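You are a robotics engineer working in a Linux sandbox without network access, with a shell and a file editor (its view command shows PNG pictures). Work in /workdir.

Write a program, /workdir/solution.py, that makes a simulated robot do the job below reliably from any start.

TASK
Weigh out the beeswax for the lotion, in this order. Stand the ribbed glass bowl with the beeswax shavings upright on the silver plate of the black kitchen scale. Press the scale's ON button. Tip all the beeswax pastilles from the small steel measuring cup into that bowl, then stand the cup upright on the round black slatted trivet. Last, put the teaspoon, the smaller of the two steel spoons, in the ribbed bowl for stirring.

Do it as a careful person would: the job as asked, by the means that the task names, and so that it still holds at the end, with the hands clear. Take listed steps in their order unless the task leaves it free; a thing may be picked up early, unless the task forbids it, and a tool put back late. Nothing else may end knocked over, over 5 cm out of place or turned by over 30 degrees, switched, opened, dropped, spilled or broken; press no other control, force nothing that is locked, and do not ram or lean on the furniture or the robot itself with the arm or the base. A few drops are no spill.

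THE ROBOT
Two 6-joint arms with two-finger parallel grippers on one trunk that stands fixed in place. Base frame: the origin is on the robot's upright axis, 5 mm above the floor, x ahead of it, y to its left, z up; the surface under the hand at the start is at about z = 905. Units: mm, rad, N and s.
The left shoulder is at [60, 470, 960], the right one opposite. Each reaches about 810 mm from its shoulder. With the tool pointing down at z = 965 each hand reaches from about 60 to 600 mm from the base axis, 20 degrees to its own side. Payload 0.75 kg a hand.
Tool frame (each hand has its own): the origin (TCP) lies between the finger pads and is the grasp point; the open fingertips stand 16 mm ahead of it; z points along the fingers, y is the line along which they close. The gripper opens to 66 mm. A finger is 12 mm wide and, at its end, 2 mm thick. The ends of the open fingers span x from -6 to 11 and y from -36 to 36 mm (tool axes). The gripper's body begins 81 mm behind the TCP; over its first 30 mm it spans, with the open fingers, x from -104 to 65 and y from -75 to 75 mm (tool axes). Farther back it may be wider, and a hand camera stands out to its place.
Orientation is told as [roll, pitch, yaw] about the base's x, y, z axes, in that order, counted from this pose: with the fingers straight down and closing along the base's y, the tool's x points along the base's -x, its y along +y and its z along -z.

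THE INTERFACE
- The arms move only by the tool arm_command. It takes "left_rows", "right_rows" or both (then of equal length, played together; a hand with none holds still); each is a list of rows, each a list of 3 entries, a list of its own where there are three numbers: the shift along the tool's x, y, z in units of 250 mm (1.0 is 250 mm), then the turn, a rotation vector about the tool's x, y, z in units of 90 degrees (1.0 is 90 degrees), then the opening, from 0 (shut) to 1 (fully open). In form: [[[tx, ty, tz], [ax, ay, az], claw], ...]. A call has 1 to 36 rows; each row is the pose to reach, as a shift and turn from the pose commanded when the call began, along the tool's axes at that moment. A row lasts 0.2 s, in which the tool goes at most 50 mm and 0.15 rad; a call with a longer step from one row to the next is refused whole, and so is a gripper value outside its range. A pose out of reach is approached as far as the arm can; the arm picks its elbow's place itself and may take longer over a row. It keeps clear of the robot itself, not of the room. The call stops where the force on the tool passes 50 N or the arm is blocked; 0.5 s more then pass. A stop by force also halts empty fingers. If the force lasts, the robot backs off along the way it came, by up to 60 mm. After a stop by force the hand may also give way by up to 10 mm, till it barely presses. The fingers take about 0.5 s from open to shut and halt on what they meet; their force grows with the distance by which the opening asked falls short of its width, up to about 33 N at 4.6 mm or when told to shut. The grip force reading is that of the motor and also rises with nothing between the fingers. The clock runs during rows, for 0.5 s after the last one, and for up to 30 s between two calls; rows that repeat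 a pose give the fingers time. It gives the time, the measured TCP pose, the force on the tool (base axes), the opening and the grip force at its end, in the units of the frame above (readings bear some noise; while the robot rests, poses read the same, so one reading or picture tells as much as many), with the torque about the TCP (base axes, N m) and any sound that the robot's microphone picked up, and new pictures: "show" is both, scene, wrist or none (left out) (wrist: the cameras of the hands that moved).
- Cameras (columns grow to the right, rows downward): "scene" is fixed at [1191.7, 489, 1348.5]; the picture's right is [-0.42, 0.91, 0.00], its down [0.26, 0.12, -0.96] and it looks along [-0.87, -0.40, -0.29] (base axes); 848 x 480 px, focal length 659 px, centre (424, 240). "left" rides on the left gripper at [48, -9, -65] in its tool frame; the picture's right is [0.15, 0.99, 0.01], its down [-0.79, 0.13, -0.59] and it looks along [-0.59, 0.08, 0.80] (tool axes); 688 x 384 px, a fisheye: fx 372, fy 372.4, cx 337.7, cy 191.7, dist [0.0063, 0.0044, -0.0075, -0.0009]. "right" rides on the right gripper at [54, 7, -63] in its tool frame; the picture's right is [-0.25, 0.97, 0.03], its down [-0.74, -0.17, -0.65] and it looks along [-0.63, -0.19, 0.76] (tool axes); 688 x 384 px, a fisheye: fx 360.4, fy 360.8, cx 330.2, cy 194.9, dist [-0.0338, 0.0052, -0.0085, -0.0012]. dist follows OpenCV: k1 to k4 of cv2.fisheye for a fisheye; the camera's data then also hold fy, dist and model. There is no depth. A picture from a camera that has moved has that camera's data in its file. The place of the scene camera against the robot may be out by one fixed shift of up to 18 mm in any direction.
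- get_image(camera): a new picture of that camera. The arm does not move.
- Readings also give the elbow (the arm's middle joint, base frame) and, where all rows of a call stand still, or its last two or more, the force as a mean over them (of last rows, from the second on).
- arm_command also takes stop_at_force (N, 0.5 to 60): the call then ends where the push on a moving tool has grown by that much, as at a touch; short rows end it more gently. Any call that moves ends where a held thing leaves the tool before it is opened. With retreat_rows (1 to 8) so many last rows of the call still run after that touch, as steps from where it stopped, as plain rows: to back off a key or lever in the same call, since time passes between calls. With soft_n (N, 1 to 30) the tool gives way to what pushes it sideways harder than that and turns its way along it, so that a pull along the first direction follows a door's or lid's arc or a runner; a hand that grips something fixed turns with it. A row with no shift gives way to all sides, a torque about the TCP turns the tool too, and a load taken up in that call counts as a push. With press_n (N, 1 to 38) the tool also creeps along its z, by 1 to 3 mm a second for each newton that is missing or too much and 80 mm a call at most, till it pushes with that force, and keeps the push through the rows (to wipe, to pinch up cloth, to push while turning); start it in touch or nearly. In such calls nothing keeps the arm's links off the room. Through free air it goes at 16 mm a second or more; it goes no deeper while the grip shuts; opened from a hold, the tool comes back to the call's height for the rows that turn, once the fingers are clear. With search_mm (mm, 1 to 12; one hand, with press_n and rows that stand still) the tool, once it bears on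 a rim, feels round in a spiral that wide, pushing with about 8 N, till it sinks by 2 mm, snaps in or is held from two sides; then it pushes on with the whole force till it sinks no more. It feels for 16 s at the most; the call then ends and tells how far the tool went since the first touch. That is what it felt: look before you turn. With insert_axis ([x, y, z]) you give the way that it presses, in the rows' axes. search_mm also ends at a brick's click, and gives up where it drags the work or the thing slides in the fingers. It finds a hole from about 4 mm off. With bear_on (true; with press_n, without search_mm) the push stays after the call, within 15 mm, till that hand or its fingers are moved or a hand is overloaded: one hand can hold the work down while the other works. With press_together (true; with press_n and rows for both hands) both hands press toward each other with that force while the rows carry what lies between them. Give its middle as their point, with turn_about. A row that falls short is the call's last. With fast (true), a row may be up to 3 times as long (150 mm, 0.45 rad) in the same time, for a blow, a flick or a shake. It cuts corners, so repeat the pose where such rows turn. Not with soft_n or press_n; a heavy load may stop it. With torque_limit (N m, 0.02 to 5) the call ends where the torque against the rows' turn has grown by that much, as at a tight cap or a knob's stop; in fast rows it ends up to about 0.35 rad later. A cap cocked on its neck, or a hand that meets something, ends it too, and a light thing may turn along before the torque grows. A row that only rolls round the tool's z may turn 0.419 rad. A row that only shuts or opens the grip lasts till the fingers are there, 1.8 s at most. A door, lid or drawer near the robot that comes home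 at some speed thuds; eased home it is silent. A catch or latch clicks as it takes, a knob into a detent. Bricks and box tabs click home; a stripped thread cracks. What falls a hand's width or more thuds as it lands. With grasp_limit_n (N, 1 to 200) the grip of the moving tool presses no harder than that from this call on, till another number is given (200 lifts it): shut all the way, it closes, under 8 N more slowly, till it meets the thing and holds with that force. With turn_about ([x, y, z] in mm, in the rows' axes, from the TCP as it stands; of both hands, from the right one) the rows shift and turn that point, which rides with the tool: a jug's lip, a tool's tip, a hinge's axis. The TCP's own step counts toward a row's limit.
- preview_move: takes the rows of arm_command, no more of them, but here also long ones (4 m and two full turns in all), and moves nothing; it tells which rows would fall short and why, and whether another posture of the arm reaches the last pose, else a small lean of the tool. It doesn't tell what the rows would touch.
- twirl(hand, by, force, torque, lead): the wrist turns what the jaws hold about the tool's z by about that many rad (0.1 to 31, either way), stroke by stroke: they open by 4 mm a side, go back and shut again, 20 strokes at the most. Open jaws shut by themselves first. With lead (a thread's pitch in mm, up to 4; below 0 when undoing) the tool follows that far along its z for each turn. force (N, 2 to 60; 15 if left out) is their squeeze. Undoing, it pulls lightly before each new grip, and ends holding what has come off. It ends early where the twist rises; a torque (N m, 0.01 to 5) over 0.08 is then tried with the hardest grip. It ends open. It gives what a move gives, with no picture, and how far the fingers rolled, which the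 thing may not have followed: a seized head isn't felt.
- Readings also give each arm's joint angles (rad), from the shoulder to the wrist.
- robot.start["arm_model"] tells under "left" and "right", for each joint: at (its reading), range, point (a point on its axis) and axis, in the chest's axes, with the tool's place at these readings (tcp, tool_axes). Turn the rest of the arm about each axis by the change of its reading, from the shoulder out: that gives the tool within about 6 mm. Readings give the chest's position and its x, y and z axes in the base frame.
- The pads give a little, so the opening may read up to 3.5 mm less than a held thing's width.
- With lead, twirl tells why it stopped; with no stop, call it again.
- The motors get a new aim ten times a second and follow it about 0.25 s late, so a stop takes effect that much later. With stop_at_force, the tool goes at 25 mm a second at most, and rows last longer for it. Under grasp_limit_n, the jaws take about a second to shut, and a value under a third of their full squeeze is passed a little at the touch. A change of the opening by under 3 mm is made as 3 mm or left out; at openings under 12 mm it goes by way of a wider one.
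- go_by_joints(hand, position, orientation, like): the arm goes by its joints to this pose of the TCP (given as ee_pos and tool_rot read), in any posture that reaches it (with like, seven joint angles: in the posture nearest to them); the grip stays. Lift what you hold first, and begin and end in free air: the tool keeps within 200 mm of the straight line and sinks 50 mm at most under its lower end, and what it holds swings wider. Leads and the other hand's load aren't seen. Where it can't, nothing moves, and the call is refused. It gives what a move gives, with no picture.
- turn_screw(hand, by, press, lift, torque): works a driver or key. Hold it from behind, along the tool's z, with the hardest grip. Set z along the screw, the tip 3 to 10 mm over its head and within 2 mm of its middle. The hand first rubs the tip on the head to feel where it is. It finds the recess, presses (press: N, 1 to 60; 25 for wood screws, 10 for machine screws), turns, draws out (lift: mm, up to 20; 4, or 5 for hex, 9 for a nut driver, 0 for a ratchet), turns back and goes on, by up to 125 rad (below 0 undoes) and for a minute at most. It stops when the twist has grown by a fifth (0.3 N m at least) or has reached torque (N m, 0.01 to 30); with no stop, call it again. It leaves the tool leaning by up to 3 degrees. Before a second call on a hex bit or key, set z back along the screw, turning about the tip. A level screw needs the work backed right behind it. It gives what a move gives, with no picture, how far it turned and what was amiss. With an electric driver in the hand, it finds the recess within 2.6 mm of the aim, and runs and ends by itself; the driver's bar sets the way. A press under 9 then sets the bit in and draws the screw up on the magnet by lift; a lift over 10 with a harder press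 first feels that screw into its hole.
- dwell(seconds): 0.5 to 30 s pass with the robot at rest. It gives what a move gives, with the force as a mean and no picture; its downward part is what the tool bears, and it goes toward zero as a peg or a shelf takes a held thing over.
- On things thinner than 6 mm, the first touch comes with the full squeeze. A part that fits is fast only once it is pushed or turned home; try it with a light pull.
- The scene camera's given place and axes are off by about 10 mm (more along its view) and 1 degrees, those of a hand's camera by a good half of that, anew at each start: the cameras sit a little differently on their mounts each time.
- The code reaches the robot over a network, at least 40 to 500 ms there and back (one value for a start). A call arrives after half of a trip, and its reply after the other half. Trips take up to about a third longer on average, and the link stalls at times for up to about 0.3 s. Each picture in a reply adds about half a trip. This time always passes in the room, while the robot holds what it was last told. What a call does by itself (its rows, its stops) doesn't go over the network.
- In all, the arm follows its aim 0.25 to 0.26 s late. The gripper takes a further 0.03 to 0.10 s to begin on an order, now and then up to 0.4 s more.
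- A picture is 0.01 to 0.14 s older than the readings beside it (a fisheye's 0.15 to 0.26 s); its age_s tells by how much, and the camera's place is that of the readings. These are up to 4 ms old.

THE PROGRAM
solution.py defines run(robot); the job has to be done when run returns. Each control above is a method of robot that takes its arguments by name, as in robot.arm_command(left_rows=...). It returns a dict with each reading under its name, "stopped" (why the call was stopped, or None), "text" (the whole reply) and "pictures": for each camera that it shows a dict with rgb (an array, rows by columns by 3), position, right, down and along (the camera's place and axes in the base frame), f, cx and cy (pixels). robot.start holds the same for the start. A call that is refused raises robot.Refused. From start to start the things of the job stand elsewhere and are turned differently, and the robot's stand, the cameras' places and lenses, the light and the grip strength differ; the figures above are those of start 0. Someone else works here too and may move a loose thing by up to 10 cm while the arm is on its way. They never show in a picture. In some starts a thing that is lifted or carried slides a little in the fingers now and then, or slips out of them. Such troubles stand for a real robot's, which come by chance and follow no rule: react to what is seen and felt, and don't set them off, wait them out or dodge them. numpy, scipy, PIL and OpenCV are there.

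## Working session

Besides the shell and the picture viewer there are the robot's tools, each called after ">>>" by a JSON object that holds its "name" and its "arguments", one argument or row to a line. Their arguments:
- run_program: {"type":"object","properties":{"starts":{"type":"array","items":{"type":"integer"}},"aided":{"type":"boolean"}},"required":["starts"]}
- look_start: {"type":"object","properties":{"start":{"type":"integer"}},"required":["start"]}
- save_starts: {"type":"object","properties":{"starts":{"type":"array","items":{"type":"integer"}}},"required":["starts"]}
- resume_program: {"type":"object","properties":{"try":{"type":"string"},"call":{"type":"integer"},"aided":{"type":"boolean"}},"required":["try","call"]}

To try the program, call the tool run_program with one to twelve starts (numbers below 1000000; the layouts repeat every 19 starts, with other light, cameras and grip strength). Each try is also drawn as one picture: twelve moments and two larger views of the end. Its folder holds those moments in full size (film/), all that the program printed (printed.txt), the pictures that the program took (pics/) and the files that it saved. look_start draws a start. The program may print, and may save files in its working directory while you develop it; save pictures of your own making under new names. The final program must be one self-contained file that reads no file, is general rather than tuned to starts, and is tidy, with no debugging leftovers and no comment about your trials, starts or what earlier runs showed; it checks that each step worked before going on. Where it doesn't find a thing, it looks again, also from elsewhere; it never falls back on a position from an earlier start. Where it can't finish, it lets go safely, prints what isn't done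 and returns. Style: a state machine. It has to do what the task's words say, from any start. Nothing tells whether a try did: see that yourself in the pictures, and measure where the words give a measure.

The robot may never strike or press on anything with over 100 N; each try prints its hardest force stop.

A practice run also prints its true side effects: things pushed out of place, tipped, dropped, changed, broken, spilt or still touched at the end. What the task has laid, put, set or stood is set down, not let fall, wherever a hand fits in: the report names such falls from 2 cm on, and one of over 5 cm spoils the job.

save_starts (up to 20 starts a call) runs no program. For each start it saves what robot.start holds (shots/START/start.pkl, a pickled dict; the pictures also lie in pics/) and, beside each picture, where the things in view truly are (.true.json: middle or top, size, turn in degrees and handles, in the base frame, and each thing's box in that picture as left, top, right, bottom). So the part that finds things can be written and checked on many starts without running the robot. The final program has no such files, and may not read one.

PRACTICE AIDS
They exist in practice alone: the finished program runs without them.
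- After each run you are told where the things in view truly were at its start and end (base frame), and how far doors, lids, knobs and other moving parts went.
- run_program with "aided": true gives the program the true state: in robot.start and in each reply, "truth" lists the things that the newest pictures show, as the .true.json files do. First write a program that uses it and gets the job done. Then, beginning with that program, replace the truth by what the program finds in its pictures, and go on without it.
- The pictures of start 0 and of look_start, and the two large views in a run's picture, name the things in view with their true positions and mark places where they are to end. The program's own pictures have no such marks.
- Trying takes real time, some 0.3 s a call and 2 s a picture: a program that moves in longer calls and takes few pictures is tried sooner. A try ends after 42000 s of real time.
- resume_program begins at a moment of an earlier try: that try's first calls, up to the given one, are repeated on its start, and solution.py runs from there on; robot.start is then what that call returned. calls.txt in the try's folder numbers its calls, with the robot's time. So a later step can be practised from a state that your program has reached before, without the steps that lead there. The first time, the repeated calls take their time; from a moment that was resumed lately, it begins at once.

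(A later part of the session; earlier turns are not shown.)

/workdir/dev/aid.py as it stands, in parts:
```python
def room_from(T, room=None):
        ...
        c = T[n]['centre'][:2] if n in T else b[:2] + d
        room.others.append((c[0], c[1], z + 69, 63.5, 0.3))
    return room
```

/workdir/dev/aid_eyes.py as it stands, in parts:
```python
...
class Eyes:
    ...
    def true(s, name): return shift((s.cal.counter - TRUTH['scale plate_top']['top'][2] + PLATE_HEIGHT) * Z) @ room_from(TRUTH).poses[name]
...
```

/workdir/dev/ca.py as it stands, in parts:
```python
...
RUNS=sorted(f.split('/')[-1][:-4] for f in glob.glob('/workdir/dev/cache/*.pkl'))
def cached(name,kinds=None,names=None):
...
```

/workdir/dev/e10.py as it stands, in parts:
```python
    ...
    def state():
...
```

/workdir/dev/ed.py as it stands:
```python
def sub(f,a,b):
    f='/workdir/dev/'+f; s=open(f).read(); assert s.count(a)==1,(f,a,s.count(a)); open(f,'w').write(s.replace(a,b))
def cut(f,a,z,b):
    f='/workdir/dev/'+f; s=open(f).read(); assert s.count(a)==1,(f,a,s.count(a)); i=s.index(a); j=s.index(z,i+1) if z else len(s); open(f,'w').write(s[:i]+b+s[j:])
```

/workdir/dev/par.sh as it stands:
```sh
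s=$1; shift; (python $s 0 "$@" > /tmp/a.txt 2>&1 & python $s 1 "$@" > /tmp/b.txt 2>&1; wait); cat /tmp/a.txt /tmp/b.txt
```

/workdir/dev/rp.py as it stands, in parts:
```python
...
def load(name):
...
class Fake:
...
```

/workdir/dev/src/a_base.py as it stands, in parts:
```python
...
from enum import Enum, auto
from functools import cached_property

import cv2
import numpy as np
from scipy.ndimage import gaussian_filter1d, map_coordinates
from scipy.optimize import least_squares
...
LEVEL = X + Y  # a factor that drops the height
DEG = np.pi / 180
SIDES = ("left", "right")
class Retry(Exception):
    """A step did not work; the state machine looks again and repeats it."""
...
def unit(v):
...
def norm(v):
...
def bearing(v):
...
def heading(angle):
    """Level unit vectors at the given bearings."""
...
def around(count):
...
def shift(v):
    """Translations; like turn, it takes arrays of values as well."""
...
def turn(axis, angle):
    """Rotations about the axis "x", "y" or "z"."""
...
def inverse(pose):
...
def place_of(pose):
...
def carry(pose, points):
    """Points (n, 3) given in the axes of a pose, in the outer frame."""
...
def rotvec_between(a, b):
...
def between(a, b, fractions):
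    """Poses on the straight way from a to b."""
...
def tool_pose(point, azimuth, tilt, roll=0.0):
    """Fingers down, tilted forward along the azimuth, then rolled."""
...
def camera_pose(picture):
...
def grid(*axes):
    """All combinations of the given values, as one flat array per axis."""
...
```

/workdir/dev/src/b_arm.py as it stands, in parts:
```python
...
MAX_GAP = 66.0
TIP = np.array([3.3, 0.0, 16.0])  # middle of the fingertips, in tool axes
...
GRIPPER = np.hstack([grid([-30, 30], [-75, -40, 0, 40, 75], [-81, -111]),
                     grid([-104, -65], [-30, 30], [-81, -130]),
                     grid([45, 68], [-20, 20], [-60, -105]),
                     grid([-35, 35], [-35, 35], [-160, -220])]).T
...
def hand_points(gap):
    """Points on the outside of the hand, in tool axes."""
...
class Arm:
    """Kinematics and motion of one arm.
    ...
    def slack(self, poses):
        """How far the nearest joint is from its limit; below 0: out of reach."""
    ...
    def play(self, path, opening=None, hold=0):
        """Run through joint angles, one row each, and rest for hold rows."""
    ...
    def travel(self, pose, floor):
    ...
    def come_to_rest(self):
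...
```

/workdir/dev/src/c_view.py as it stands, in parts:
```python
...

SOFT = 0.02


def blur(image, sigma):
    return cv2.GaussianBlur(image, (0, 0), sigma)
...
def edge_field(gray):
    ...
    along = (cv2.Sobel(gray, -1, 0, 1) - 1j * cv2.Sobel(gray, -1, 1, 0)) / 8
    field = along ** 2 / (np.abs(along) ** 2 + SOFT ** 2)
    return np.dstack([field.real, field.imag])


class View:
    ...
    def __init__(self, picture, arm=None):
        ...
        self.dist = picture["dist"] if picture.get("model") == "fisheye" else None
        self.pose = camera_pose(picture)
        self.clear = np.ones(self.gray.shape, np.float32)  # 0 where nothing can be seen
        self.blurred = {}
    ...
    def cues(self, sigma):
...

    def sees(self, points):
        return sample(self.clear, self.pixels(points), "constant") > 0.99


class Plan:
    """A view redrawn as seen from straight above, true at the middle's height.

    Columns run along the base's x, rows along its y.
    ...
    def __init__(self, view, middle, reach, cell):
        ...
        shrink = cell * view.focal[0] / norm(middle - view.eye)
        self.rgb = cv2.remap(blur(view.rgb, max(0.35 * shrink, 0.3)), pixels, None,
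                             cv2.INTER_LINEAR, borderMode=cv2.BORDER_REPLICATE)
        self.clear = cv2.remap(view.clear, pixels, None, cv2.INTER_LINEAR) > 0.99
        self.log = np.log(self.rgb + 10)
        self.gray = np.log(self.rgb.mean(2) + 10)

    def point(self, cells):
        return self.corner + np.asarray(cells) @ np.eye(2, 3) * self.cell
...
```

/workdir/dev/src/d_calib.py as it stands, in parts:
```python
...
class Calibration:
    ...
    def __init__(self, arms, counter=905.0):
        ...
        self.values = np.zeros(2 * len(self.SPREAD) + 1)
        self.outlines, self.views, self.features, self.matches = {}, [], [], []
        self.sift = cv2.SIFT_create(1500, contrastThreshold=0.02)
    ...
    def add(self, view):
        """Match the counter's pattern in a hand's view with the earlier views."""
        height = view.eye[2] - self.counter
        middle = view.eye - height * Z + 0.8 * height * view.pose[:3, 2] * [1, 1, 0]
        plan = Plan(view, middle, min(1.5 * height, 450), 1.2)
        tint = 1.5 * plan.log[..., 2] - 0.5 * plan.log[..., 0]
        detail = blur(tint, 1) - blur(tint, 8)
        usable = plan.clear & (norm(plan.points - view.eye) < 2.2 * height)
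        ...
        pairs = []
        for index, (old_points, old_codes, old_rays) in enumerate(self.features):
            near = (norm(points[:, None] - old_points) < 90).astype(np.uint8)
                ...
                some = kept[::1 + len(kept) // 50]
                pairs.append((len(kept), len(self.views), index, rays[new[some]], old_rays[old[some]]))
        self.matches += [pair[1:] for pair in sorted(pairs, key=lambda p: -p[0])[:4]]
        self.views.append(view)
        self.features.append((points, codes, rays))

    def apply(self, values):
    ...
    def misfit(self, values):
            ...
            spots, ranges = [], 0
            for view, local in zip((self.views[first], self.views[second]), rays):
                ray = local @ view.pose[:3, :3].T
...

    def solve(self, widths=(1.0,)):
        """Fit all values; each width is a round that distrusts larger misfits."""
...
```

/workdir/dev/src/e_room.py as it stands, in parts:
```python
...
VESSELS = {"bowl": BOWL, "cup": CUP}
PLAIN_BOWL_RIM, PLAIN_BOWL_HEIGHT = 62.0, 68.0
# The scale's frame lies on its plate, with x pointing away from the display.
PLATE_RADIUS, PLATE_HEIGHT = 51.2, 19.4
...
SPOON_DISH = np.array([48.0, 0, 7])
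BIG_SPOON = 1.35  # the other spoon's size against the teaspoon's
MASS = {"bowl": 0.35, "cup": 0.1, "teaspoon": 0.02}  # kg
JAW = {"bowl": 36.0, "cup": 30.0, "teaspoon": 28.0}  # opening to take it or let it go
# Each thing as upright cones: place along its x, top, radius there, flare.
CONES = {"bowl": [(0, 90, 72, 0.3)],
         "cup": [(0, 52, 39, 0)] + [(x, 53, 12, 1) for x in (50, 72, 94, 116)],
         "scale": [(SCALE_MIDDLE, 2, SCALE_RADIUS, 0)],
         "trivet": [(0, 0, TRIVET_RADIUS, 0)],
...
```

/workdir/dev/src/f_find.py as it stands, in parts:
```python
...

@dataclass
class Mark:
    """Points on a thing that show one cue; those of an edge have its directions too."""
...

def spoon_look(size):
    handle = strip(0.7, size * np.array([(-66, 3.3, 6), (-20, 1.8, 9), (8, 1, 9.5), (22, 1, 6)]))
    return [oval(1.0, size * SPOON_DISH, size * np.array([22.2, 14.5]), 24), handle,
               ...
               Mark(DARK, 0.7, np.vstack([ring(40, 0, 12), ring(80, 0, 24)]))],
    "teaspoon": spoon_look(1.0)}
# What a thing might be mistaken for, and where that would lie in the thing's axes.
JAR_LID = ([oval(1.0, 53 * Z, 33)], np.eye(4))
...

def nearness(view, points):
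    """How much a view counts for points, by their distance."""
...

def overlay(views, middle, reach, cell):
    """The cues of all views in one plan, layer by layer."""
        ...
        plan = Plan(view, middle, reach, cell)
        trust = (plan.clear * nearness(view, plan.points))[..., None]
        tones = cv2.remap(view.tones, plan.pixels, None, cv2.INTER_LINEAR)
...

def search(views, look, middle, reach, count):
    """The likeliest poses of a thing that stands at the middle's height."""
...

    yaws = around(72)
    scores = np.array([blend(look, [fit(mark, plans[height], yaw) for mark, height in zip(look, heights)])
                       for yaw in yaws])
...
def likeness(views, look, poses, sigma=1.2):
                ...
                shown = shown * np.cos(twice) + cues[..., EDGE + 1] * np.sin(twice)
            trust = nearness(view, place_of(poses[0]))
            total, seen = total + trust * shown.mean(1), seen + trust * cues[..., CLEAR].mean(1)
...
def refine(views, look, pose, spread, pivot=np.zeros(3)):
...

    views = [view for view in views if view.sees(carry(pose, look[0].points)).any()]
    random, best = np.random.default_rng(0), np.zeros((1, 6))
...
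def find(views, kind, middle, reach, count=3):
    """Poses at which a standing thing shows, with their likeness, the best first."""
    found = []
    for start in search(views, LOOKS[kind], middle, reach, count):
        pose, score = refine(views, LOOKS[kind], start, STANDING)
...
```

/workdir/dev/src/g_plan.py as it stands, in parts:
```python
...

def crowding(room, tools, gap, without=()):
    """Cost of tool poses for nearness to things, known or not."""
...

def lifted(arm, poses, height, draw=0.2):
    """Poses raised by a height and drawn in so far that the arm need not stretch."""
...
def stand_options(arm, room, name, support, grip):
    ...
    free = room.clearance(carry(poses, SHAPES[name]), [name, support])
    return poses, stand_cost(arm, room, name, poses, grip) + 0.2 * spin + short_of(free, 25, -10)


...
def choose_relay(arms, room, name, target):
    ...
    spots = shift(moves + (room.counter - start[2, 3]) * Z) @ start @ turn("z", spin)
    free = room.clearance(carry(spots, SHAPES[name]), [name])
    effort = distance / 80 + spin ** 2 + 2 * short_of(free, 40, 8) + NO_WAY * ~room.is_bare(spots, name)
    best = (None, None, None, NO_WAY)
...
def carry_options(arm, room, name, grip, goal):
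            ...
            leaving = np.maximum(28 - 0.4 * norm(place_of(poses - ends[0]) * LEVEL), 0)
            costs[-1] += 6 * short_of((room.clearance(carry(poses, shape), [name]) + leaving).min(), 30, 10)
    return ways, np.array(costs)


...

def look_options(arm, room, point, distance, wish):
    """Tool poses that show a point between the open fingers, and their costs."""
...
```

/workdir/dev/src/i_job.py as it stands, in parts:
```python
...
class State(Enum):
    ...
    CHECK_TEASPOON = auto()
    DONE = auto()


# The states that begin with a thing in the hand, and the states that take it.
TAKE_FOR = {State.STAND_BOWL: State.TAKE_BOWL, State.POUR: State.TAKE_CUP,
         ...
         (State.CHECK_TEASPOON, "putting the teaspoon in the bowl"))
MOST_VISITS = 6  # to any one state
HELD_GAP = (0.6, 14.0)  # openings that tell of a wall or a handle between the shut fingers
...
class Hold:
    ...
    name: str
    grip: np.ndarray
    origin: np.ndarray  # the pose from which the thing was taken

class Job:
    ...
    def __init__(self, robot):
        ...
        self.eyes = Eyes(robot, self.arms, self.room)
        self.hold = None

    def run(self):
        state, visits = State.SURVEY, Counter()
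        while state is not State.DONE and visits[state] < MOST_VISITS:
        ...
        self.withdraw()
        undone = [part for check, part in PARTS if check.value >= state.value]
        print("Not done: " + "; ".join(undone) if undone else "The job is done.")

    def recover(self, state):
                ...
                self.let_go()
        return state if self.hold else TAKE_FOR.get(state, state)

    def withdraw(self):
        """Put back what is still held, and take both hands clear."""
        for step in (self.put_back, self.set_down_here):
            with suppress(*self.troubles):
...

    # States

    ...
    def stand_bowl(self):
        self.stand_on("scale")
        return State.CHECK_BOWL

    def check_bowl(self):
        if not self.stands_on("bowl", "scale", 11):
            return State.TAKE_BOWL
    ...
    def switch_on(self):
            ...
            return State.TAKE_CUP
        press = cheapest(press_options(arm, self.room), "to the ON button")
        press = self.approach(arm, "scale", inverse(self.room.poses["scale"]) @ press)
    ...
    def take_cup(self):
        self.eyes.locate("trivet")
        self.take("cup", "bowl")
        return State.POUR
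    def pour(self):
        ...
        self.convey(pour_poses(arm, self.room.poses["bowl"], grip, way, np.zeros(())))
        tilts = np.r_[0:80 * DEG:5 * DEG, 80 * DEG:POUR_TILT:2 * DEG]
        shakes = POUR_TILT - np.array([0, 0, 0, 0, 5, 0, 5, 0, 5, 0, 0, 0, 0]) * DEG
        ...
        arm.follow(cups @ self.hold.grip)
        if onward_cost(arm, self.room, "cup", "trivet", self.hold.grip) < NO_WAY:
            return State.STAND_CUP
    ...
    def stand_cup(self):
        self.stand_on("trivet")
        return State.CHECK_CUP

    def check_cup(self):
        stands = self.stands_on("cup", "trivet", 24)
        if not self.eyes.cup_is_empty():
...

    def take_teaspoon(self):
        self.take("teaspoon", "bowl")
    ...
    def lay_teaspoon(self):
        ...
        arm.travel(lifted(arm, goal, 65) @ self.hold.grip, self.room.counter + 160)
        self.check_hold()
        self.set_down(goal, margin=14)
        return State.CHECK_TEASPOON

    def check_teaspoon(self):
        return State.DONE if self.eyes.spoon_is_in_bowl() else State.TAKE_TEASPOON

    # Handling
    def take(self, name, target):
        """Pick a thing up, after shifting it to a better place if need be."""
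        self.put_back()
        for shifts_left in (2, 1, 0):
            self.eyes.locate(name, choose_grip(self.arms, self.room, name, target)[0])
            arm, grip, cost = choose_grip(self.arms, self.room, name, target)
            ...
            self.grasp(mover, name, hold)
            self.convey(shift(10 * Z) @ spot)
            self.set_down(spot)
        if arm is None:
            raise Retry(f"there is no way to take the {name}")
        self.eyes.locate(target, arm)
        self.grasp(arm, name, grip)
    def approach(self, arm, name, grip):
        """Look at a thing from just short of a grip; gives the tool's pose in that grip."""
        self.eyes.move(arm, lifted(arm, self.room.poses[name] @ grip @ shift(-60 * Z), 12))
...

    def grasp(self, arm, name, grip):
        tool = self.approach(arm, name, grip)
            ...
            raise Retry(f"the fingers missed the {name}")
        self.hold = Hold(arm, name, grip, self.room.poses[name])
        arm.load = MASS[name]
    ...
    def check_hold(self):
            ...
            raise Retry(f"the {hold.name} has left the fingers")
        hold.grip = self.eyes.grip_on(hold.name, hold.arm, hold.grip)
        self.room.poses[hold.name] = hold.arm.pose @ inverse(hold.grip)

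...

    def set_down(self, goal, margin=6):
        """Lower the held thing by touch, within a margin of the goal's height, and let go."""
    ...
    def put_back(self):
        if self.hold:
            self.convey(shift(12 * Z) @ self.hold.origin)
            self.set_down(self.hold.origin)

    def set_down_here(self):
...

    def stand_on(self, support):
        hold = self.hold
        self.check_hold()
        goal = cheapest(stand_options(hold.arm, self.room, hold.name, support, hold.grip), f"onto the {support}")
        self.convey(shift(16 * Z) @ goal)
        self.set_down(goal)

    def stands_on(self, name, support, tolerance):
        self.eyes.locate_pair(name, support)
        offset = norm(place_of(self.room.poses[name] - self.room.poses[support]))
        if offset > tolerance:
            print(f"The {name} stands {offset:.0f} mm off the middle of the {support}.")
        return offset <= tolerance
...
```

View /workdir/view/m.png

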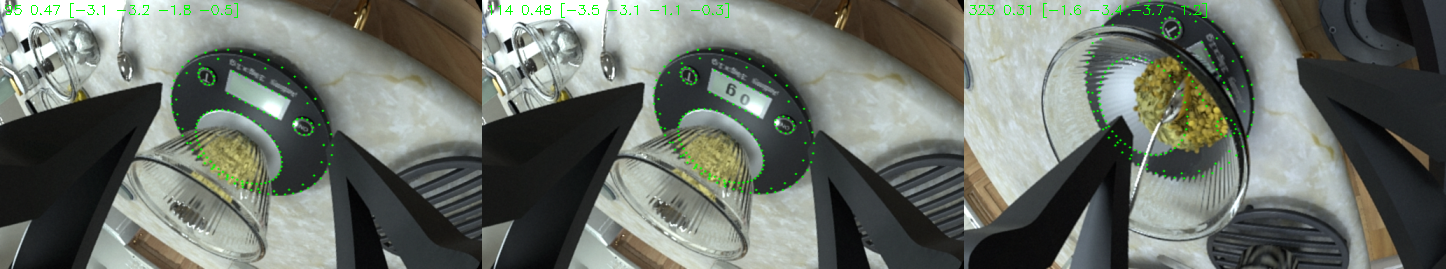

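```bash
cd /workdir/dev && python - <<'E'
from ed import *
f='src/a_base.py'
sub(f,'from functools import cached_property\n','from functools import cached_property\nfrom itertools import combinations\n')
sub(f,'import gaussian_filter1d, map','import distance_transform_edt, gaussian_filter1d, map')
f='src/c_view.py'
sub(f,'SOFT = 0.02\n\n\n','')
sub(f,'''    field = along ** 2 / (np.abs(along) ** 2 + SOFT ** 2)
    return np.dstack([field.real, field.imag])''','''    edges = along ** 2 / (np.abs(along) ** 2 + 0.02 ** 2)
    return np.dstack([edges.real, edges.imag])''')
sub(f,'''        self.pose = camera_pose(picture)
''','''        self.range = 1500 if self.dist is None else 300  # up to which it shows things well
        self.pose = camera_pose(picture)
''')
sub(f,'''    def sees(self, points):
        return sample(self.clear, self.pixels(points), "constant") > 0.99
''','''    def sees(self, points):
        return sample(self.clear, self.pixels(points), "constant") > 0.99

    def trust(self, points):
        """How much this view counts for points, by their distance."""
        return np.minimum(self.range / norm(points - self.eye), 1) ** 3
''')
cut(f,'        self.rgb = cv2.remap(blur','    def point(self','''        rgb = cv2.remap(blur(view.rgb, max(0.35 * shrink, 0.3)), pixels, None,
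                        cv2.INTER_LINEAR, borderMode=cv2.BORDER_REPLICATE)
        self.clear = cv2.remap(view.clear, pixels, None, cv2.INTER_LINEAR) > 0.99
        self.gray = np.log(rgb.mean(2) + 10)
        self.tint = np.log(rgb + 10) @ np.float32([-0.5, 0, 1.5])  # brings out the counter's pattern

''')
sub('src/d_calib.py','''        tint = 1.5 * plan.log[..., 2] - 0.5 * plan.log[..., 0]
        detail = blur(tint, 1) - blur(tint, 8)''','''        detail = blur(plan.tint, 1) - blur(plan.tint, 8)''')
f='src/e_room.py'
sub(f,'PLAIN_BOWL_RIM, PLAIN_BOWL_HEIGHT = 62.0, 68.0\n','')
sub(f,'''CONES = {"bowl": [(0, 90, 72, 0.3)],
''','''CONES = {"bowl": [(0, 90, 72, 0.3)],
         "plain bowl": [(0, 69, 63.5, 0.3)],
''')
sub(f,'''# Each thing as upright''','''# The heights over the counter at which each thing's frame may stand.
LEVELS = {"teaspoon": [0], "bowl": [0, PLATE_HEIGHT], "cup": [0, TRIVET_HEIGHT],
          "scale": [PLATE_HEIGHT], "trivet": [TRIVET_HEIGHT]}
# Each thing as upright''')
cut(f,'@dataclass\nclass Room',None,'''WORK_MIDDLE, WORK_REACH = 510 * X, np.array([370, 900])  # the area that the hands' cameras cover
CLUTTER_HEIGHT = 80.0  # allowed for things of unknown kind


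class Ground:
    """A map of the counter's extent and of the things of unknown kind on it.

    The counter is bare where two views from different places agree on its pattern.
    """

    CELL = 2.5

    def __init__(self, views, room):
        self.counter, slopes, agreement = room.counter, {}, 0
        for view in views:
            self.plan = Plan(view, WORK_MIDDLE + room.counter * Z, WORK_REACH, self.CELL)
            down, across = np.gradient(blur(self.plan.tint, 0.7) - blur(self.plan.tint, 4))
            slopes[view] = (across + 1j * down) / (np.hypot(across, down) + 1e-4) * erode(self.plan.clear, 5)
        for one, other in combinations(views, 2):
            if norm(one.eye - other.eye) > 80:
                alike, lined = slopes[one] * slopes[other].conj(), slopes[one] * slopes[other]
                means = blur(np.dstack([alike.real, lined.real, lined.imag]), 4)
                agreement = np.maximum(agreement, means[..., 0] - norm(means[..., 1:]))
        bare = agreement > 0.33
        outline = cv2.convexHull(cv2.findNonZero(erode(bare, 9).astype(np.uint8)))
        self.inside = cv2.fillConvexPoly(np.zeros(bare.shape, np.uint8), outline, 1) > 0
        known = room.clearance(self.plan.points[..., None, :] + [0 * Z, 50 * Z]) < 28
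        cores = erode(self.inside & ~bare & ~known, 7)
        self.distance = self.CELL * (distance_transform_edt(~cores) - 3)

    def cells(self, points):
        return (points - self.plan.corner) / self.CELL

    def bears(self, points):
        """Whether each set of points lies over the counter."""
        return sample(self.inside.astype(float), self.cells(points), "constant").min(-1) > 0.5

    def clearance(self, points):
        """Least distance from each set of points to the things of unknown kind."""
        beside = sample(self.distance, self.cells(points))
        return np.maximum(points[..., 2] - self.counter - CLUTTER_HEIGHT, beside).min(-1)


@dataclass
class Room:
    """What is known of the counter and the things on it."""

    counter: float = 905.0  # its height
    poses: dict = field(default_factory=dict)  # of the things of the job, by name
    others: list = field(default_factory=list)  # kinds and poses of other things
    ground: Ground = None

    def clearance(self, points, without=()):
        """Least distance from each set of points to the things of known kind."""
        least = np.full(points.shape[:-2], np.inf)
        for name, pose in [*self.poses.items(), *self.others]:
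            for along, top, radius, flare in CONES[name] if name not in without else ():
                offsets = points - place_of(pose @ shift([along, 0, top]))
                above = offsets[..., 2]
                beside = np.hypot(offsets[..., 0], offsets[..., 1]) - radius - flare * np.minimum(above, 0)
                least = np.minimum(least, np.maximum(above, beside).min(-1))
        return least


''')
f='src/f_find.py'
cut(f,'def nearness','def overlay','')
sub(f,'nearness(view, plan.points)','view.trust(plan.points)')
sub(f,'nearness(view, place_of(poses[0]))','view.trust(place_of(poses[0]))')
sub(f,'def search(views, look, middle, reach, count):','def search(views, look, middle, reach, yaws, count):')
sub(f,'    yaws = around(72)\n','')
sub(f,'''    found = []
    for start in search(views, LOOKS[kind], middle, reach, count):''','''    found, yaws = [], around(1 if kind.endswith("bowl") else 72)
    for start in search(views, LOOKS[kind], middle, reach, yaws, count):''')
sub(f,'view.sees(carry(pose, look[0].points)).any()]','any(view.sees(carry(pose, mark.points)).any() for mark in look)]')
sub(f,'''def spoon_look(size):
    handle = strip(0.7, size * np.array([(-66, 3.3, 6), (-20, 1.8, 9), (8, 1, 9.5), (22, 1, 6)]))''','''def spoon_look(size):
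    handle = strip(0.7, size * SPOON_HANDLE)''')
sub('src/e_room.py','''BIG_SPOON = 1.35''','''SPOON_HANDLE = np.array([(-66, 3.3, 6), (-42, 2.5, 7.6), (-15, 1.7, 9), (8, 1, 9.5), (22, 1, 6)])  # one edge
BIG_SPOON = 1.35''')
sub(f,'''# What a thing might''','''HANDLE_LOOK = [*[strip(1.0, part, 5) for part in (SPOON_HANDLE[:2], SPOON_HANDLE[1:3], SPOON_HANDLE[2:])],
               Mark(SHINY, 1.0, strip(1.0, SPOON_HANDLE).points * [1, 0, 1])]
# What a thing might''')
f='src/g_plan.py'
cut(f,'def crowding','def lifted','''def clutter(room, points, margin=25):
    """Cost of sets of points for nearness to things of unknown kind."""
    return 10 * np.clip((margin - room.ground.clearance(points)) / 30, 0, 1) ** 2


def crowding(room, tools, gap, without=()):
    """Cost of tool poses for nearness to things and to the counter."""
    hand, body = carry(tools, hand_points(gap)), carry(tools, GRIPPER)
    return (3 * short_of(room.clearance(hand, without), 25, -2) + clutter(room, hand, 8) + clutter(room, body)
            + short_of(body[..., 2].min(-1) - room.counter, 85, 8))


''')
sub(f,'''    return poses, stand_cost(arm, room, name, poses, grip) + 0.2 * spin + short_of(free, 25, -10)
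''','''    return poses, (stand_cost(arm, room, name, poses, grip) + 0.2 * spin + short_of(free, 25, -10)
                   + 0.3 * clutter(room, carry(poses, SHAPES[name])))


def rest_options(arm, room, name, goal, grip, first_grip):
    """Poses for setting down a thing that has turned in the fingers, righted more or less, and their costs."""
    turns = between(np.eye(4), first_grip @ inverse(grip), np.linspace(0, 1, 6))
    turns[:, :3, 3] = 0
    sink = carry(turns, SHAPES[name])[..., 2].min(1) - SHAPES[name][:, 2].min()
    poses = shift(-sink[:, None] * Z) @ goal @ turns
    costs = stand_cost(arm, room, name, poses, grip) + (sink / 6) ** 2
    costs[-1] = min(costs[-1], NO_WAY / 2)
    return poses, costs
''')
sub(f,'''    free = room.clearance(carry(spots, SHAPES[name]), [name])
    effort = distance / 80 + spin ** 2 + 2 * short_of(free, 40, 8) + NO_WAY * ~room.is_bare(spots, name)''','''    shapes = carry(spots, SHAPES[name])
    free = np.minimum(room.clearance(shapes, [name]), room.ground.clearance(shapes))
    effort = distance / 80 + spin ** 2 + 2 * short_of(free, 40, 8) + NO_WAY * ~room.ground.bears(shapes)''')
sub(f,'''+ leaving).min(), 30, 10)
''','''+ leaving).min(), 30, 10)
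            costs[-1] += 1.5 * clutter(room, carry(poses, shape), 25 - leaving).max()
''')
cut(f,'def look_options',None,'''def look_options(arm, room, point, distance, wish, like=None):
    """Tool poses that show a point between the open fingers, and their costs.

    The camera is to look along the wish, the tool to be turned like another pose.
    """
    eye = place_of(arm.bracket @ arm.mount)
    sight = unit(TIP - eye)
    swerve, tilt, roll, farther = grid(np.arange(-90, 91, 15) * DEG, np.arange(-35, 56, 5) * DEG,
                                       around(18), [0, 40])
    tools = (tool_pose(point, bearing(point - arm.shoulder) + swerve, tilt, roll)
             @ shift(-eye - (distance + farther[:, None]) * sight))
    hand = carry(tools, hand_points(MAX_GAP))
    costs = 0.3 * strain(arm, tools) + short_of(room.clearance(hand), 50, 20) + farther / 40
    costs += clutter(room, hand) if room.ground else short_of(hand[..., 2].min(1) - room.counter, 140, 105)
    askew = norm(tools[:, :3, :3] @ sight - unit(wish)) ** 2
    if like is None:
        return tools, costs + 8 * askew + 0.15 * arm.solve(tools)[:, 5] ** 2
    return tools, costs + 4 * askew + 2 * ((arm.solve(tools) - arm.solve(like))[:, 3:] ** 2).sum(1)


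''')
E
cat > src/h_eyes.py <<'E'
# ---------------------------------------------------------------------- eyes

# A hand's poses as it sweeps over the counter: bearing toward the other arm (degrees),
# reach and height from the shoulder, tilt and roll (degrees).
SWEEP = ((-25, 250, 220, -22, 0), (-20, 330, 260, 8, 0), (-5, 390, 215, 8, 10), (25, 390, 215, 8, -25),
         (38, 520, 200, 15, 0), (52, 430, 200, 10, -20), (60, 260, 250, 15, 10), (30, 250, 220, -22, 10))
# The point of each thing at which the camera aims.
FOCUS = {"bowl": 70 * Z, "cup": 45 * Z + 20 * X, "teaspoon": 5 * Z, "scale": SCALE_MIDDLE * X, "trivet": 0 * Z}
# Looks at a thing, tried in turn: how much farther off, and how much more from one side.
VIEWPOINTS = ((0, 0 * Y), (60, 0.3 * Y), (0, 0.2 * X), (60, -0.3 * Y))
SURE = 0.42  # the likeness at which a thing counts as seen
# How far a thing shifts and turns about the fingertips when it is held.
PLAY = {"bowl": [2, 2, 2, 0.06, 0.06, 0.04], "cup": [2, 2, 2, 0.12, 0.12, 0.15], "teaspoon": [3, 1, 1, 0, 0.05, 0.02]}
SPOON_AT_REST = shift([-22.8, 0, 48.9]) @ turn("y", 43 * DEG)  # in the bowl, but for its bearing


class Eyes:
    """Moves the empty hands about and keeps the room up to date with their cameras."""

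    def __init__(self, robot, arms, room):
        self.robot, self.arms, self.room = robot, arms, room
        self.busy = None  # the one arm that is not parked
        self.overviews = {}  # for each thing, the scene camera's view when it was last watched

    def park(self):
        if self.busy:
            self.busy.travel(tool_pose(self.busy.shoulder + [240, 0, 230], 0, 0), self.room.counter + 180)
            self.busy = None

    def move(self, arm, pose):
        if self.busy is not arm:
            self.park()
        self.busy = arm
        arm.travel(pose, self.room.counter + 170)

    def snap(self, arm, opening=None):
        arm.play([], opening, hold=1 if opening in (None, arm.opening) else 4)
        return View(self.robot.get_image(camera=arm.side)["pictures"][arm.side], arm)

    def overview(self):
        return View(self.robot.get_image(camera="scene")["pictures"]["scene"])

    def look(self, point, arm=None, distance=235, wish=-Z):
        """A view of a point, by the given or the busy arm unless the other one sees it much better."""
        options = {one: look_options(one, self.room, point, distance, wish) for one in self.arms}
        arm = min(options, key=lambda one: options[one][1].min() - 8 * (one is arm) - 0.5 * (one is self.busy))
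        self.move(arm, cheapest(options[arm], "to look"))
        return self.snap(arm, MAX_GAP)

    def sweep(self, arm):
        views, inward = [], -np.sign(arm.shoulder[1]) * DEG
        for azimuth, reach, height, tilt, roll in SWEEP:
            place = arm.shoulder + reach * heading(azimuth * inward) + height * Z
            self.move(arm, tool_pose(place, azimuth * inward, tilt * DEG, -roll * inward))
            views.append(self.snap(arm, MAX_GAP))
        return views

    def survey(self):
        """Calibrate the arms, find the things of the job and map the rest."""
        room, calibration, views = self.room, Calibration(self.arms), []
        for arm in self.arms:
            views += self.sweep(arm)
            calibration.find_fingers(views[-len(SWEEP):])
        room.counter = calibration.update(views)
        close = {name: self.discover(name, views) for name in LEVELS}
        room.counter = calibration.update(close.values())
        for name, view in close.items():
            self.spot(name, view)
        views += close.values()
        bowls = find(views, "plain bowl", WORK_MIDDLE + room.counter * Z, WORK_REACH, 8)
        room.others = [("plain bowl", pose) for pose, score in bowls
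                       if score > 0.3 and room.clearance(carry(pose, np.zeros((1, 3)))) > 0]
        room.ground = Ground(views, room)

    def discover(self, name, views):
        """Search views of the whole counter for a thing and look closely at what may be it; gives that view."""
        kind = "full cup" if name == "cup" and not self.room.ground else name
        guesses = sorted(self.standing(views, kind, LEVELS[name], WORK_MIDDLE, WORK_REACH, 8), key=lambda g: -g[1])
        sightings = []
        for guess, promise in guesses[:5]:
            if sightings and promise < 0.8 * guesses[0][1]:
                break
            if all(norm(place_of(guess - pose)) > 60 for _, pose, _ in sightings):
                with suppress(Retry):
                    view = self.look(place_of(guess @ shift(FOCUS[name])))
                    found = self.standing([view], kind, LEVELS[name], place_of(guess), 150)
                    sightings += [(score, pose, view) for pose, score in found if score > SURE]
        if not sightings:
            raise Retry(f"the {name} is nowhere to be seen")
        _, self.room.poses[name], view = max(sightings, key=lambda sighting: sighting[0])
        return view

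    def standing(self, views, kind, levels, middle, reach, count=3):
        """Poses and likenesses of a thing that stands at any of these levels."""
        return [one for level in levels
                for one in find(views, kind, middle * LEVEL + (self.room.counter + level) * Z, reach, count)]

    def spot(self, name, view):
        """Find a thing near its last place; gives how far it is from there, infinity if it isn't seen."""
        last = self.room.poses[name]
        found = [(score + 0.12 * (norm(place_of(pose - last)) < 16), pose)
                 for pose, score in self.standing([view], name, LEVELS[name], place_of(last), 200)]
        score, pose = max(found, key=lambda one: one[0], default=(0, None))
        if score < SURE:
            return np.inf
        if name == "bowl":
            pose = shift(place_of(pose)) @ turn("z", bearing(last[:3, 0]))
        self.room.poses[name] = pose
        return norm(carry(pose, LOOKS[name][0].points) - carry(last, LOOKS[name][0].points)).min()

    def locate(self, name, arm=None, distance=235, wish=-Z, focus=None):
        """Look at a thing where it was last seen, then from elsewhere, then all over; gives the view."""
        focus = shift(FOCUS[name] if focus is None else focus)
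        for farther, aside in VIEWPOINTS:
            view = self.look(place_of(self.room.poses[name] @ focus), arm, distance + farther, wish + aside)
            if self.spot(name, view) < 40:
                return view
        self.discover(name, [view for one in self.arms for view in self.sweep(one)])
        raise Retry(f"the {name} has turned up elsewhere")

    def locate_pair(self, name, support):
        """Locate a vessel and its support in one view."""
        wish = 0.25 * self.room.poses["scale"][:3, 0] * (name == "bowl") - Z
        view = self.locate(name, None, 260, wish, 25 * Z)
        if self.spot(support, view) > 40:
            self.locate(support, view.arm)

    def confirm(self, name, arm, grip):
        """Look at a thing from close to the grip on it, and make sure that it hasn't been moved."""
        last = self.room.poses[name]
        options = look_options(arm, self.room, place_of(last @ shift(FOCUS[name])), 180, -Z, last @ grip)
        self.move(arm, cheapest(options, "to look"))
        if (self.spot(name, self.snap(arm, MAX_GAP)) > 25
                or norm(rotvec_between(last, self.room.poses[name])) > 12 * DEG):
            raise Retry(f"the {name} is not where it was")

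    def watch(self, name, arm=None):
        """Locate a thing, and keep a picture to tell later whether it has been moved."""
        self.locate(name, arm)
        self.overviews[name] = self.overview()

    def has_moved(self, name):
        """Whether the scene camera shows a watched thing elsewhere now."""
        look, now = LOOKS[name], [self.overview()]
        before = refine([self.overviews[name]], look, self.room.poses[name], np.array([14, 14, 14, 0, 0, 0.03]))[0]
        there = likeness(now, look, before[None])[0]
        return any(score > max(SURE, 1.4 * there) and norm(place_of(pose - before)) > 20
                   for pose, score in find(now, name, place_of(before), 220))

    def grip_on(self, name, arm, guesses):
        """The grip in which a held thing shows, or else the first guess."""
        view, best = self.snap(arm), (SURE, guesses[0])
        for grip in guesses:
            pose = view.tool @ inverse(grip)
            look = held_cup_look(place_of(inverse(pose) @ view.pose)) if name == "cup" else LOOKS[name]
            pose, score = refine([view], look, pose, np.array(PLAY[name]), place_of(grip @ shift(TIP)))
            if score > best[0]:
                best = (score, inverse(pose) @ view.tool)
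        return best[1]

    def scale_is_on(self):
        """Whether dark strokes cross the display."""
        view = self.locate("scale", None, 210, 0.5 * self.room.poses["scale"][:3, 0] - Z, 0.7 * DISPLAY)
        points = DISPLAY + np.transpose(grid(np.arange(-4, 5), np.arange(-18, 18, 0.5), [0]))
        profile = sample(view.gray, view.pixels(carry(self.room.poses["scale"], points))).reshape(9, -1).mean(0)
        return (gaussian_filter1d(profile, 10) - profile).max() > 0.18

    def cup_is_empty(self):
        view = self.locate("cup")
        points = np.transpose(grid(np.arange(-30, 31), np.arange(-30, 31), [CUP.height]))
        points = carry(self.room.poses["cup"], points[norm(points * LEVEL) < 31])
        return (sample(view.cues(1.2)[..., YELLOW], view.pixels(points)) > 0.6).sum() < 12

    def spoon_is_in_bowl(self):
        for _, aside in VIEWPOINTS:
            views = [self.locate("bowl", wish=aside / 2 - Z)]
            azimuth, off_middle = grid(around(180), [-4, 0, 4])
            poses = self.room.poses["bowl"] @ turn("z", azimuth) @ shift(off_middle[:, None] * Y) @ SPOON_AT_REST
            start = poses[likeness(views, HANDLE_LOOK, poses, 2).argmax()]
            if refine(views, HANDLE_LOOK, start, np.array([2, 2, 2, 0, 0.03, 0.05]))[1] > SURE:
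                return True
        return False


E
python - <<'E'
from ed import *
sub('src/h_eyes.py','return norm(carry(pose, LOOKS[name][0].points) - carry(last, LOOKS[name][0].points)).min()','return norm(place_of(pose - last))')
f='src/d_calib.py'
cut(f,'    def solve(self',None,'''    def update(self, views):
        """Take in more views and fit all values, trusting ever smaller misfits; gives the counter's height."""
        for view in views:
            self.add(view)
        for width in (30, 8, 2, 1):
            trust = 1 / np.sqrt(1 + (self.misfit(self.values) / width) ** 2)
            self.values = least_squares(lambda v: np.r_[self.misfit(v) * trust, 1.5 * v],
                                        self.values, max_nfev=4).x
        self.apply(self.values)
        return self.counter


''')
sub(f,'''        self.outlines, self.views, self.features, self.matches = {}, [], [], []''','''        self.outlines, self.features, self.views, self.matches = {}, {}, [], []''')
sub(f,'''        height = view.eye[2] - self.counter
''','''        self.views.append(view)
        height = view.eye[2] - self.counter
''')
sub(f,'for index, (old_points, old_codes, old_rays) in enumerate(self.features):','for other, (old_points, old_codes, old_rays) in self.features.items():')
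sub(f,'len(self.views), index, rays','view, other, rays')
sub(f,'''        self.views.append(view)
        self.features.append((points, codes, rays))''','''        self.features[view] = (points, codes, rays)''')
sub(f,'zip((self.views[first], self.views[second]), rays)','zip((first, second), rays)')
f='src/i_job.py'
sub(f,'    DONE = auto()','    REVIEW = auto()\n    DONE = auto()')
cut(f,'# The states that begin','MOST_VISITS','''# The parts of the task in their order, by the states with which they begin.
PARTS = {State.TAKE_BOWL: "standing the ribbed bowl on the scale",
         State.SWITCH_ON: "switching the scale on",
         State.TAKE_CUP: "tipping all the pastilles into the bowl",
         State.TAKE_EMPTY_CUP: "standing the cup on the trivet",
         State.TAKE_TEASPOON: "putting the teaspoon in the bowl"}
# The states that begin with a thing in the hand, and where to go on if it is lost.
AFTER_LOSS = {State.STAND_BOWL: State.CHECK_BOWL, State.POUR: State.TAKE_CUP,
              State.STAND_CUP: State.CHECK_CUP, State.LAY_TEASPOON: State.CHECK_TEASPOON}
''')
sub(f,'''    grip: np.ndarray
    origin''','''    grip: np.ndarray  # as last seen
    first_grip: np.ndarray  # as planned
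    origin''')
sub(f,'''        self.hold = None

    def run''','''        self.hold = None
        self.done = dict.fromkeys(PARTS, False)

    def run''')
sub(f,'''        undone = [part for check, part in PARTS if check.value >= state.value]
        print("Not done: " + "; ".join(undone) if undone else "The job is done.")
''','''        undone = [words for part, words in PARTS.items() if not self.done[part]] or ["the last check"]
        print("The job is done." if state is State.DONE else "Not done: " + "; ".join(undone))

    def next_part(self, otherwise=State.REVIEW):
        return next((part for part in PARTS if not self.done[part]), otherwise)
''')
sub(f,'TAKE_FOR.get','AFTER_LOSS.get')
cut(f,'        for step in (self.put_back','    # States','''        for step in (self.put_back, self.set_down_here, self.eyes.park):
            with suppress(*self.troubles):
                step()

''')
cut(f,'        if not self.stands_on("bowl"','        press = cheapest','''        self.done[State.TAKE_BOWL] = self.stands_on("bowl", "scale", 11)
        return self.next_part()

    def switch_on(self):
        self.done[State.SWITCH_ON] = self.eyes.scale_is_on()
        if self.done[State.SWITCH_ON]:
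            return self.next_part()
        arm = min(self.arms, key=lambda one: press_options(one, self.room)[1].min())
''')
sub(f,'''        self.eyes.locate("trivet")
''','''        self.put_back()
        self.eyes.watch("trivet")
''')
sub(f,'''        tilts = np.r_[0:80''','''        if self.eyes.has_moved("bowl"):
            return State.TAKE_CUP
        tilts = np.r_[0:80''')
sub(f,'''        self.stand_on("scale")
        return State.CHECK_BOWL''','''        return State.CHECK_BOWL if self.stand_on("scale") else State.TAKE_BOWL''')
sub(f,'''        self.stand_on("trivet")
        return State.CHECK_CUP''','''        return State.CHECK_CUP if self.stand_on("trivet") else State.TAKE_EMPTY_CUP''')
sub(f,'"trivet", self.hold.grip) < NO_WAY','"trivet", self.hold.first_grip) < NO_WAY')
cut(f,'        stands = self.stands_on','    def take_teaspoon','''        self.done[State.TAKE_EMPTY_CUP] = self.stands_on("cup", "trivet", 24)
        self.done[State.TAKE_CUP] = self.eyes.cup_is_empty()
        return self.next_part()

''')
sub(f,'''        self.check_hold()
        self.set_down(goal, margin=14)''','''        self.check_hold()
        if self.eyes.has_moved("bowl"):
            return State.TAKE_TEASPOON
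        self.set_down(goal, margin=14)''')
sub(f,'''        return State.DONE if self.eyes.spoon_is_in_bowl() else State.TAKE_TEASPOON
''','''        self.done[State.TAKE_TEASPOON] = self.eyes.spoon_is_in_bowl()
        return self.next_part()

    def review(self):
        self.done[State.TAKE_BOWL] = self.stands_on("bowl", "scale", 18)
        self.done[State.SWITCH_ON] = self.eyes.scale_is_on()
        self.done[State.TAKE_EMPTY_CUP] = self.stands_on("cup", "trivet", 35)
        return self.next_part(otherwise=State.DONE)
''')
sub(f,'''            self.convey(shift(10 * Z) @ spot)
            self.set_down(spot)
''','''            self.set_down(self.bring_over(spot))
''')
sub(f,'self.eyes.locate(target, arm)','self.eyes.watch(target, arm)')
cut(f,'        """Look at a thing from just short','    def grasp','''        """Look at a thing once more and go to just short of a grip; gives the tool's pose in that grip."""
        self.eyes.confirm(name, arm, grip)
        tool = self.room.poses[name] @ grip
        arm.travel(lifted(arm, tool @ shift(-60 * Z), 12), self.room.counter + 25)
        arm.come_to_rest()
        return tool

''')
sub(f,'Hold(arm, name, grip, self','Hold(arm, name, grip, grip, self')
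sub(f,'hold.arm, hold.grip)\n        self.room','hold.arm, (hold.grip, hold.first_grip))\n        self.room')
sub(f,'''    def set_down(self, goal''','''    def bring_over(self, goal):
        """Carry the held thing to just over a goal; gives the pose in which to set it down there."""
        def resting():
            options = rest_options(hold.arm, self.room, hold.name, goal, hold.grip, hold.first_grip)
            return cheapest(options, f"to set the {hold.name} down")

        hold = self.hold
        self.convey(shift(14 * Z) @ resting())
        return resting()

    def set_down(self, goal''')
sub(f,'''            self.convey(shift(12 * Z) @ self.hold.origin)
            self.set_down(self.hold.origin)
''','''            self.set_down(self.bring_over(self.hold.origin))
''')
cut(f,'    def stand_on','    def stands_on','''    def stand_on(self, support):
        """Stand the held vessel on a support, unless that has been moved; gives whether it did."""
        hold = self.hold
        self.check_hold()
        options = stand_options(hold.arm, self.room, hold.name, support, hold.first_grip)
        goal = self.bring_over(cheapest(options, f"onto the {support}"))
        if self.eyes.has_moved(support):
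            return False
        self.set_down(goal)
        return True

''')
sub('aid.py',"room.others.append((c[0], c[1], z + 69, 63.5, 0.3))","room.others.append(('plain bowl', shift([c[0], c[1], z])))")
E
cat > q12.py <<'E'
from p1 import *
log,T=load('015_start28'); arms=[Arm(Fake(log),s) for s in SIDES]
for arm in arms[:1]:
    inward = -np.sign(arm.shoulder[1]) * DEG
    print([round(float(arm.slack(tool_pose(arm.shoulder + r * heading(a * inward) + h * Z, a * inward, t * DEG, -ro * inward))),2) for a,r,h,t,ro in SWEEP], arm.low,arm.high)
del log
for run in RUNS[int(sys.argv[1])::2]:
    V=cached(run,['locate','held','scene']); out=[]
    for name,held in (('scale','bowl'),('bowl','cup'),('trivet','cup'),('bowl','teaspoon')):
        H=[i for i,v in enumerate(V) if v.tag==('held',held)]
        if not H: continue
        L=[i for i,v in enumerate(V) if v.tag==('locate',name) and i<H[-1]]
        i=L[-1]; H=[h for h in H if h>i]; j=H[-1] if name!='bowl' else H[1]
        a,b=V[i+1],V[j+1]; t=V[i].true.poses[name]
        p,s=refine([a],LOOKS[name],t,np.array([14,14,14,0,0,.03])); F=find([b],name,place_of(p),220)
        out.append('%s %.2f>%.2f off %.2f far %.2f'%(name[:3],s,likeness([b],LOOKS[name],p[None])[0],likeness([b],LOOKS[name],shift(ring(50,0,8))@p).max(),max([c for q,c in F if norm(place_of(q-p))>20],default=0)))
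    print(run[-2:],' | '.join(out).replace('0.','.'))
E
sh par.sh q12.py
```

```text
[-0.1, 0.22, 0.36, 0.36, -0.3, 0.41, 0.4, -0.1] [-3.05 -1.82  0.5  -3.05  0.15 -3.05] [3.05 1.22 3.11 3.05 2.2  3.05]
20 sca .59>.27 off .16 far .23 | bow .50>.44 off .06 far .00 | tri .50>.39 off .18 far .36 | bow .55>.53 off .11 far .00
31 sca .56>.28 off .20 far .29 | bow .46>.45 off .11 far .44 | tri .56>.44 off .35 far .41 | bow .47>.47 off .15 far .46
21 sca .58>.33 off .08 far .24 | bow .53>.52 off .10 far .00 | tri .52>.43 off .26 far .31 | bow .53>.52 off .11 far .00
23 sca .59>.29 off .15 far .25 | bow .55>.41 off .09 far .00 | tri .47>.37 off .25 far .36 | bow .60>.59 off .16 far .00
25 sca .48>.23 off .18 far .22 | bow .51>.50 off .14 far .46 | tri .57>.52 off .31 far .47 | bow .54>.53 off .17 far .51
28 sca .60>.36 off .20 far .42 | bow .47>.37 off .07 far .32 | tri .64>.52 off .34 far .46 | bow .45>.48 off .16 far .47
[-0.1, 0.22, 0.36, 0.36, -0.3, 0.41, 0.4, -0.1] [-3.05 -1.82  0.5  -3.05  0.15 -3.05] [3.05 1.22 3.11 3.05 2.2  3.05]
27 sca .56>.37 off .25 far .27 | bow .53>.51 off .09 far .00 | tri .64>.42 off .27 far .40 | bow .58>.59 off .18 far .00
19 sca .48>.34 off .12 far .23 | bow .44>.39 off .08 far .00 | tri .45>.32 off .20 far .25 | bow .49>.44 off .08 far .00
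22 sca .62>.38 off .18 far .39 | bow .54>.42 off .05 far .00 | tri .67>.54 off .37 far .52 | bow .58>.55 off .10 far .00
24 sca .46>.32 off .17 far .27 | bow .49>.49 off .07 far .00 | tri .65>.48 off .35 far .45 | bow .52>.50 off .11 far .00
26 sca .56>.40 off .18 far .27 | bow .50>.30 off .13 far .20 | tri .63>.62 off .35 far .47
```

```bash
cd /workdir/dev && cat > q12.py <<'E'
from p1 import *
log,T=load('015_start28'); arm=Arm(Fake(log),'left'); inward=-DEG
for a,r,h,t,ro in [(-25,250,180,-18,0),(-25,260,160,-20,0),(-25,220,180,-18,0),(38,480,190,22,0),(38,470,170,18,0),(38,460,170,15,0)]:
    P=tool_pose(arm.shoulder + r * heading(a * inward) + h * Z, a * inward, t * DEG, -ro * inward); print(a,r,h,t,arm.slack(P).round(2),arm.solve(P))
E
python q12.py
cat > spy.py <<'E'


# ---- development logging
def _p(pose): return '(%d %d %d|%d t%d)' % (*place_of(pose), bearing(pose[:3, 0]) / DEG, np.arccos(min(pose[2, 2], 1)) / DEG)
def _spy(cls, name, after):
    f = getattr(cls, name)
    def g(s, *a, **k):
        r = f(s, *a, **k); t = after(s, r, *a)
        if t: print(len(REC.log) - 1, t)
        return r
    setattr(cls, name, g)
_spy(Eyes, 'standing', lambda s, r, views, kind, *a: f'  see {kind} {views[0].arm.side[0]}{len(views)} ' + ' '.join('%.2f%s' % (c, _p(p)) for p, c in sorted(r, key=lambda o: -o[1])[:3]))
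_spy(Eyes, 'grip_on', lambda s, r, name, arm, g: f'  held {name} gap {arm.gap} {_p(arm.pose @ inverse(r))} turned {(rotvec_between(inverse(g[1]), inverse(r)) / DEG).round()} ' + ('KEPT' if r is g[0] else ''))
for _n in ('has_moved', 'scale_is_on', 'cup_is_empty', 'spoon_is_in_bowl'): _spy(Eyes, _n, lambda s, r, *a, n=_n: f'  {n} {a} {r}')
_spy(Eyes, 'locate_pair', lambda s, r, a, b: f'  offset {place_of(s.room.poses[a] - s.room.poses[b]).round()}')
_spy(Calibration, 'update', lambda s, r, v: f'  counter {r:.1f} misfit {np.median(np.abs(s.misfit(s.values))):.2f} cross {sum(m[0].arm is not m[1].arm for m in s.matches)}/{len(s.matches)}')
def _map(s, r):
    g = s.room.ground; _pickle.dump((s.room.counter, s.room.poses, s.room.others, g, [(a.offset, a.flex, a.mount) for a in s.arms]), open('room.pkl', 'wb')) if 0 else None
    _pickle.dump(dict(counter=s.room.counter, poses=s.room.poses, others=s.room.others, inside=g.inside, distance=g.distance, corner=g.plan.corner, cal=[(a.offset, a.flex, a.mount) for a in s.arms], calls=len(REC.log)), open('room.pkl', 'wb'))
    return '  others ' + ' '.join(_p(p) for _, p in s.room.others)
_spy(Eyes, 'survey', _map)
for _s in State:
    if _s is not State.DONE: _spy(Job, _s.name.lower(), lambda s, r, n=_s.name: f'{n} -> {r.name} t={REC.log[-1][2].get("time_s")} cpu={_time.process_time():.0f}')
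_grasp = Job.grasp
def _g(s, arm, name, grip):
    t = s.room.poses[name] @ grip
    print(len(REC.log) - 1, f'  grasp {name} {arm.side} slant {np.arccos(-t[2, 2]) / DEG:.0f} cost {stand_cost(arm, s.room, name, s.room.poses[name], grip):.1f} clutter {s.room.ground.clearance(carry(t, GRIPPER)):.0f}'); _grasp(s, arm, name, grip)
Job.grasp = _g
E
echo 'cd /workdir; cat dev/src/*.py dev/spy.py dev/wrap.py > solution.py; python -m py_compile solution.py' > build.sh
python - <<'E'
from ed import *
f='src/h_eyes.py'
sub(f,'(-25, 250, 220, -22, 0)','(-25, 240, 170, -18, 0)'); sub(f,'(30, 250, 220, -22, 10)','(30, 240, 170, -18, 10)'); sub(f,'(38, 520, 200, 15, 0)','(38, 470, 175, 20, 0)')
E
sh build.sh
```

```text
-25 250 180 -18 0.1 [ 0.44 -0.13  1.49 -0.    2.1  -0.  ]
-25 260 160 -20 0.13 [ 0.44 -0.09  1.52 -0.    2.07 -0.  ]
-25 220 180 -18 0.1 [ 0.44 -0.23  1.59 -0.    2.1   0.  ]
38 480 190 22 0.55 [-0.66  0.21  1.04 -0.    1.51 -0.  ]
38 470 170 18 0.61 [-0.66  0.2   1.11 -0.    1.52 -0.  ]
38 460 170 15 0.59 [-0.66  0.21  1.09 -0.    1.58  0.  ]
```

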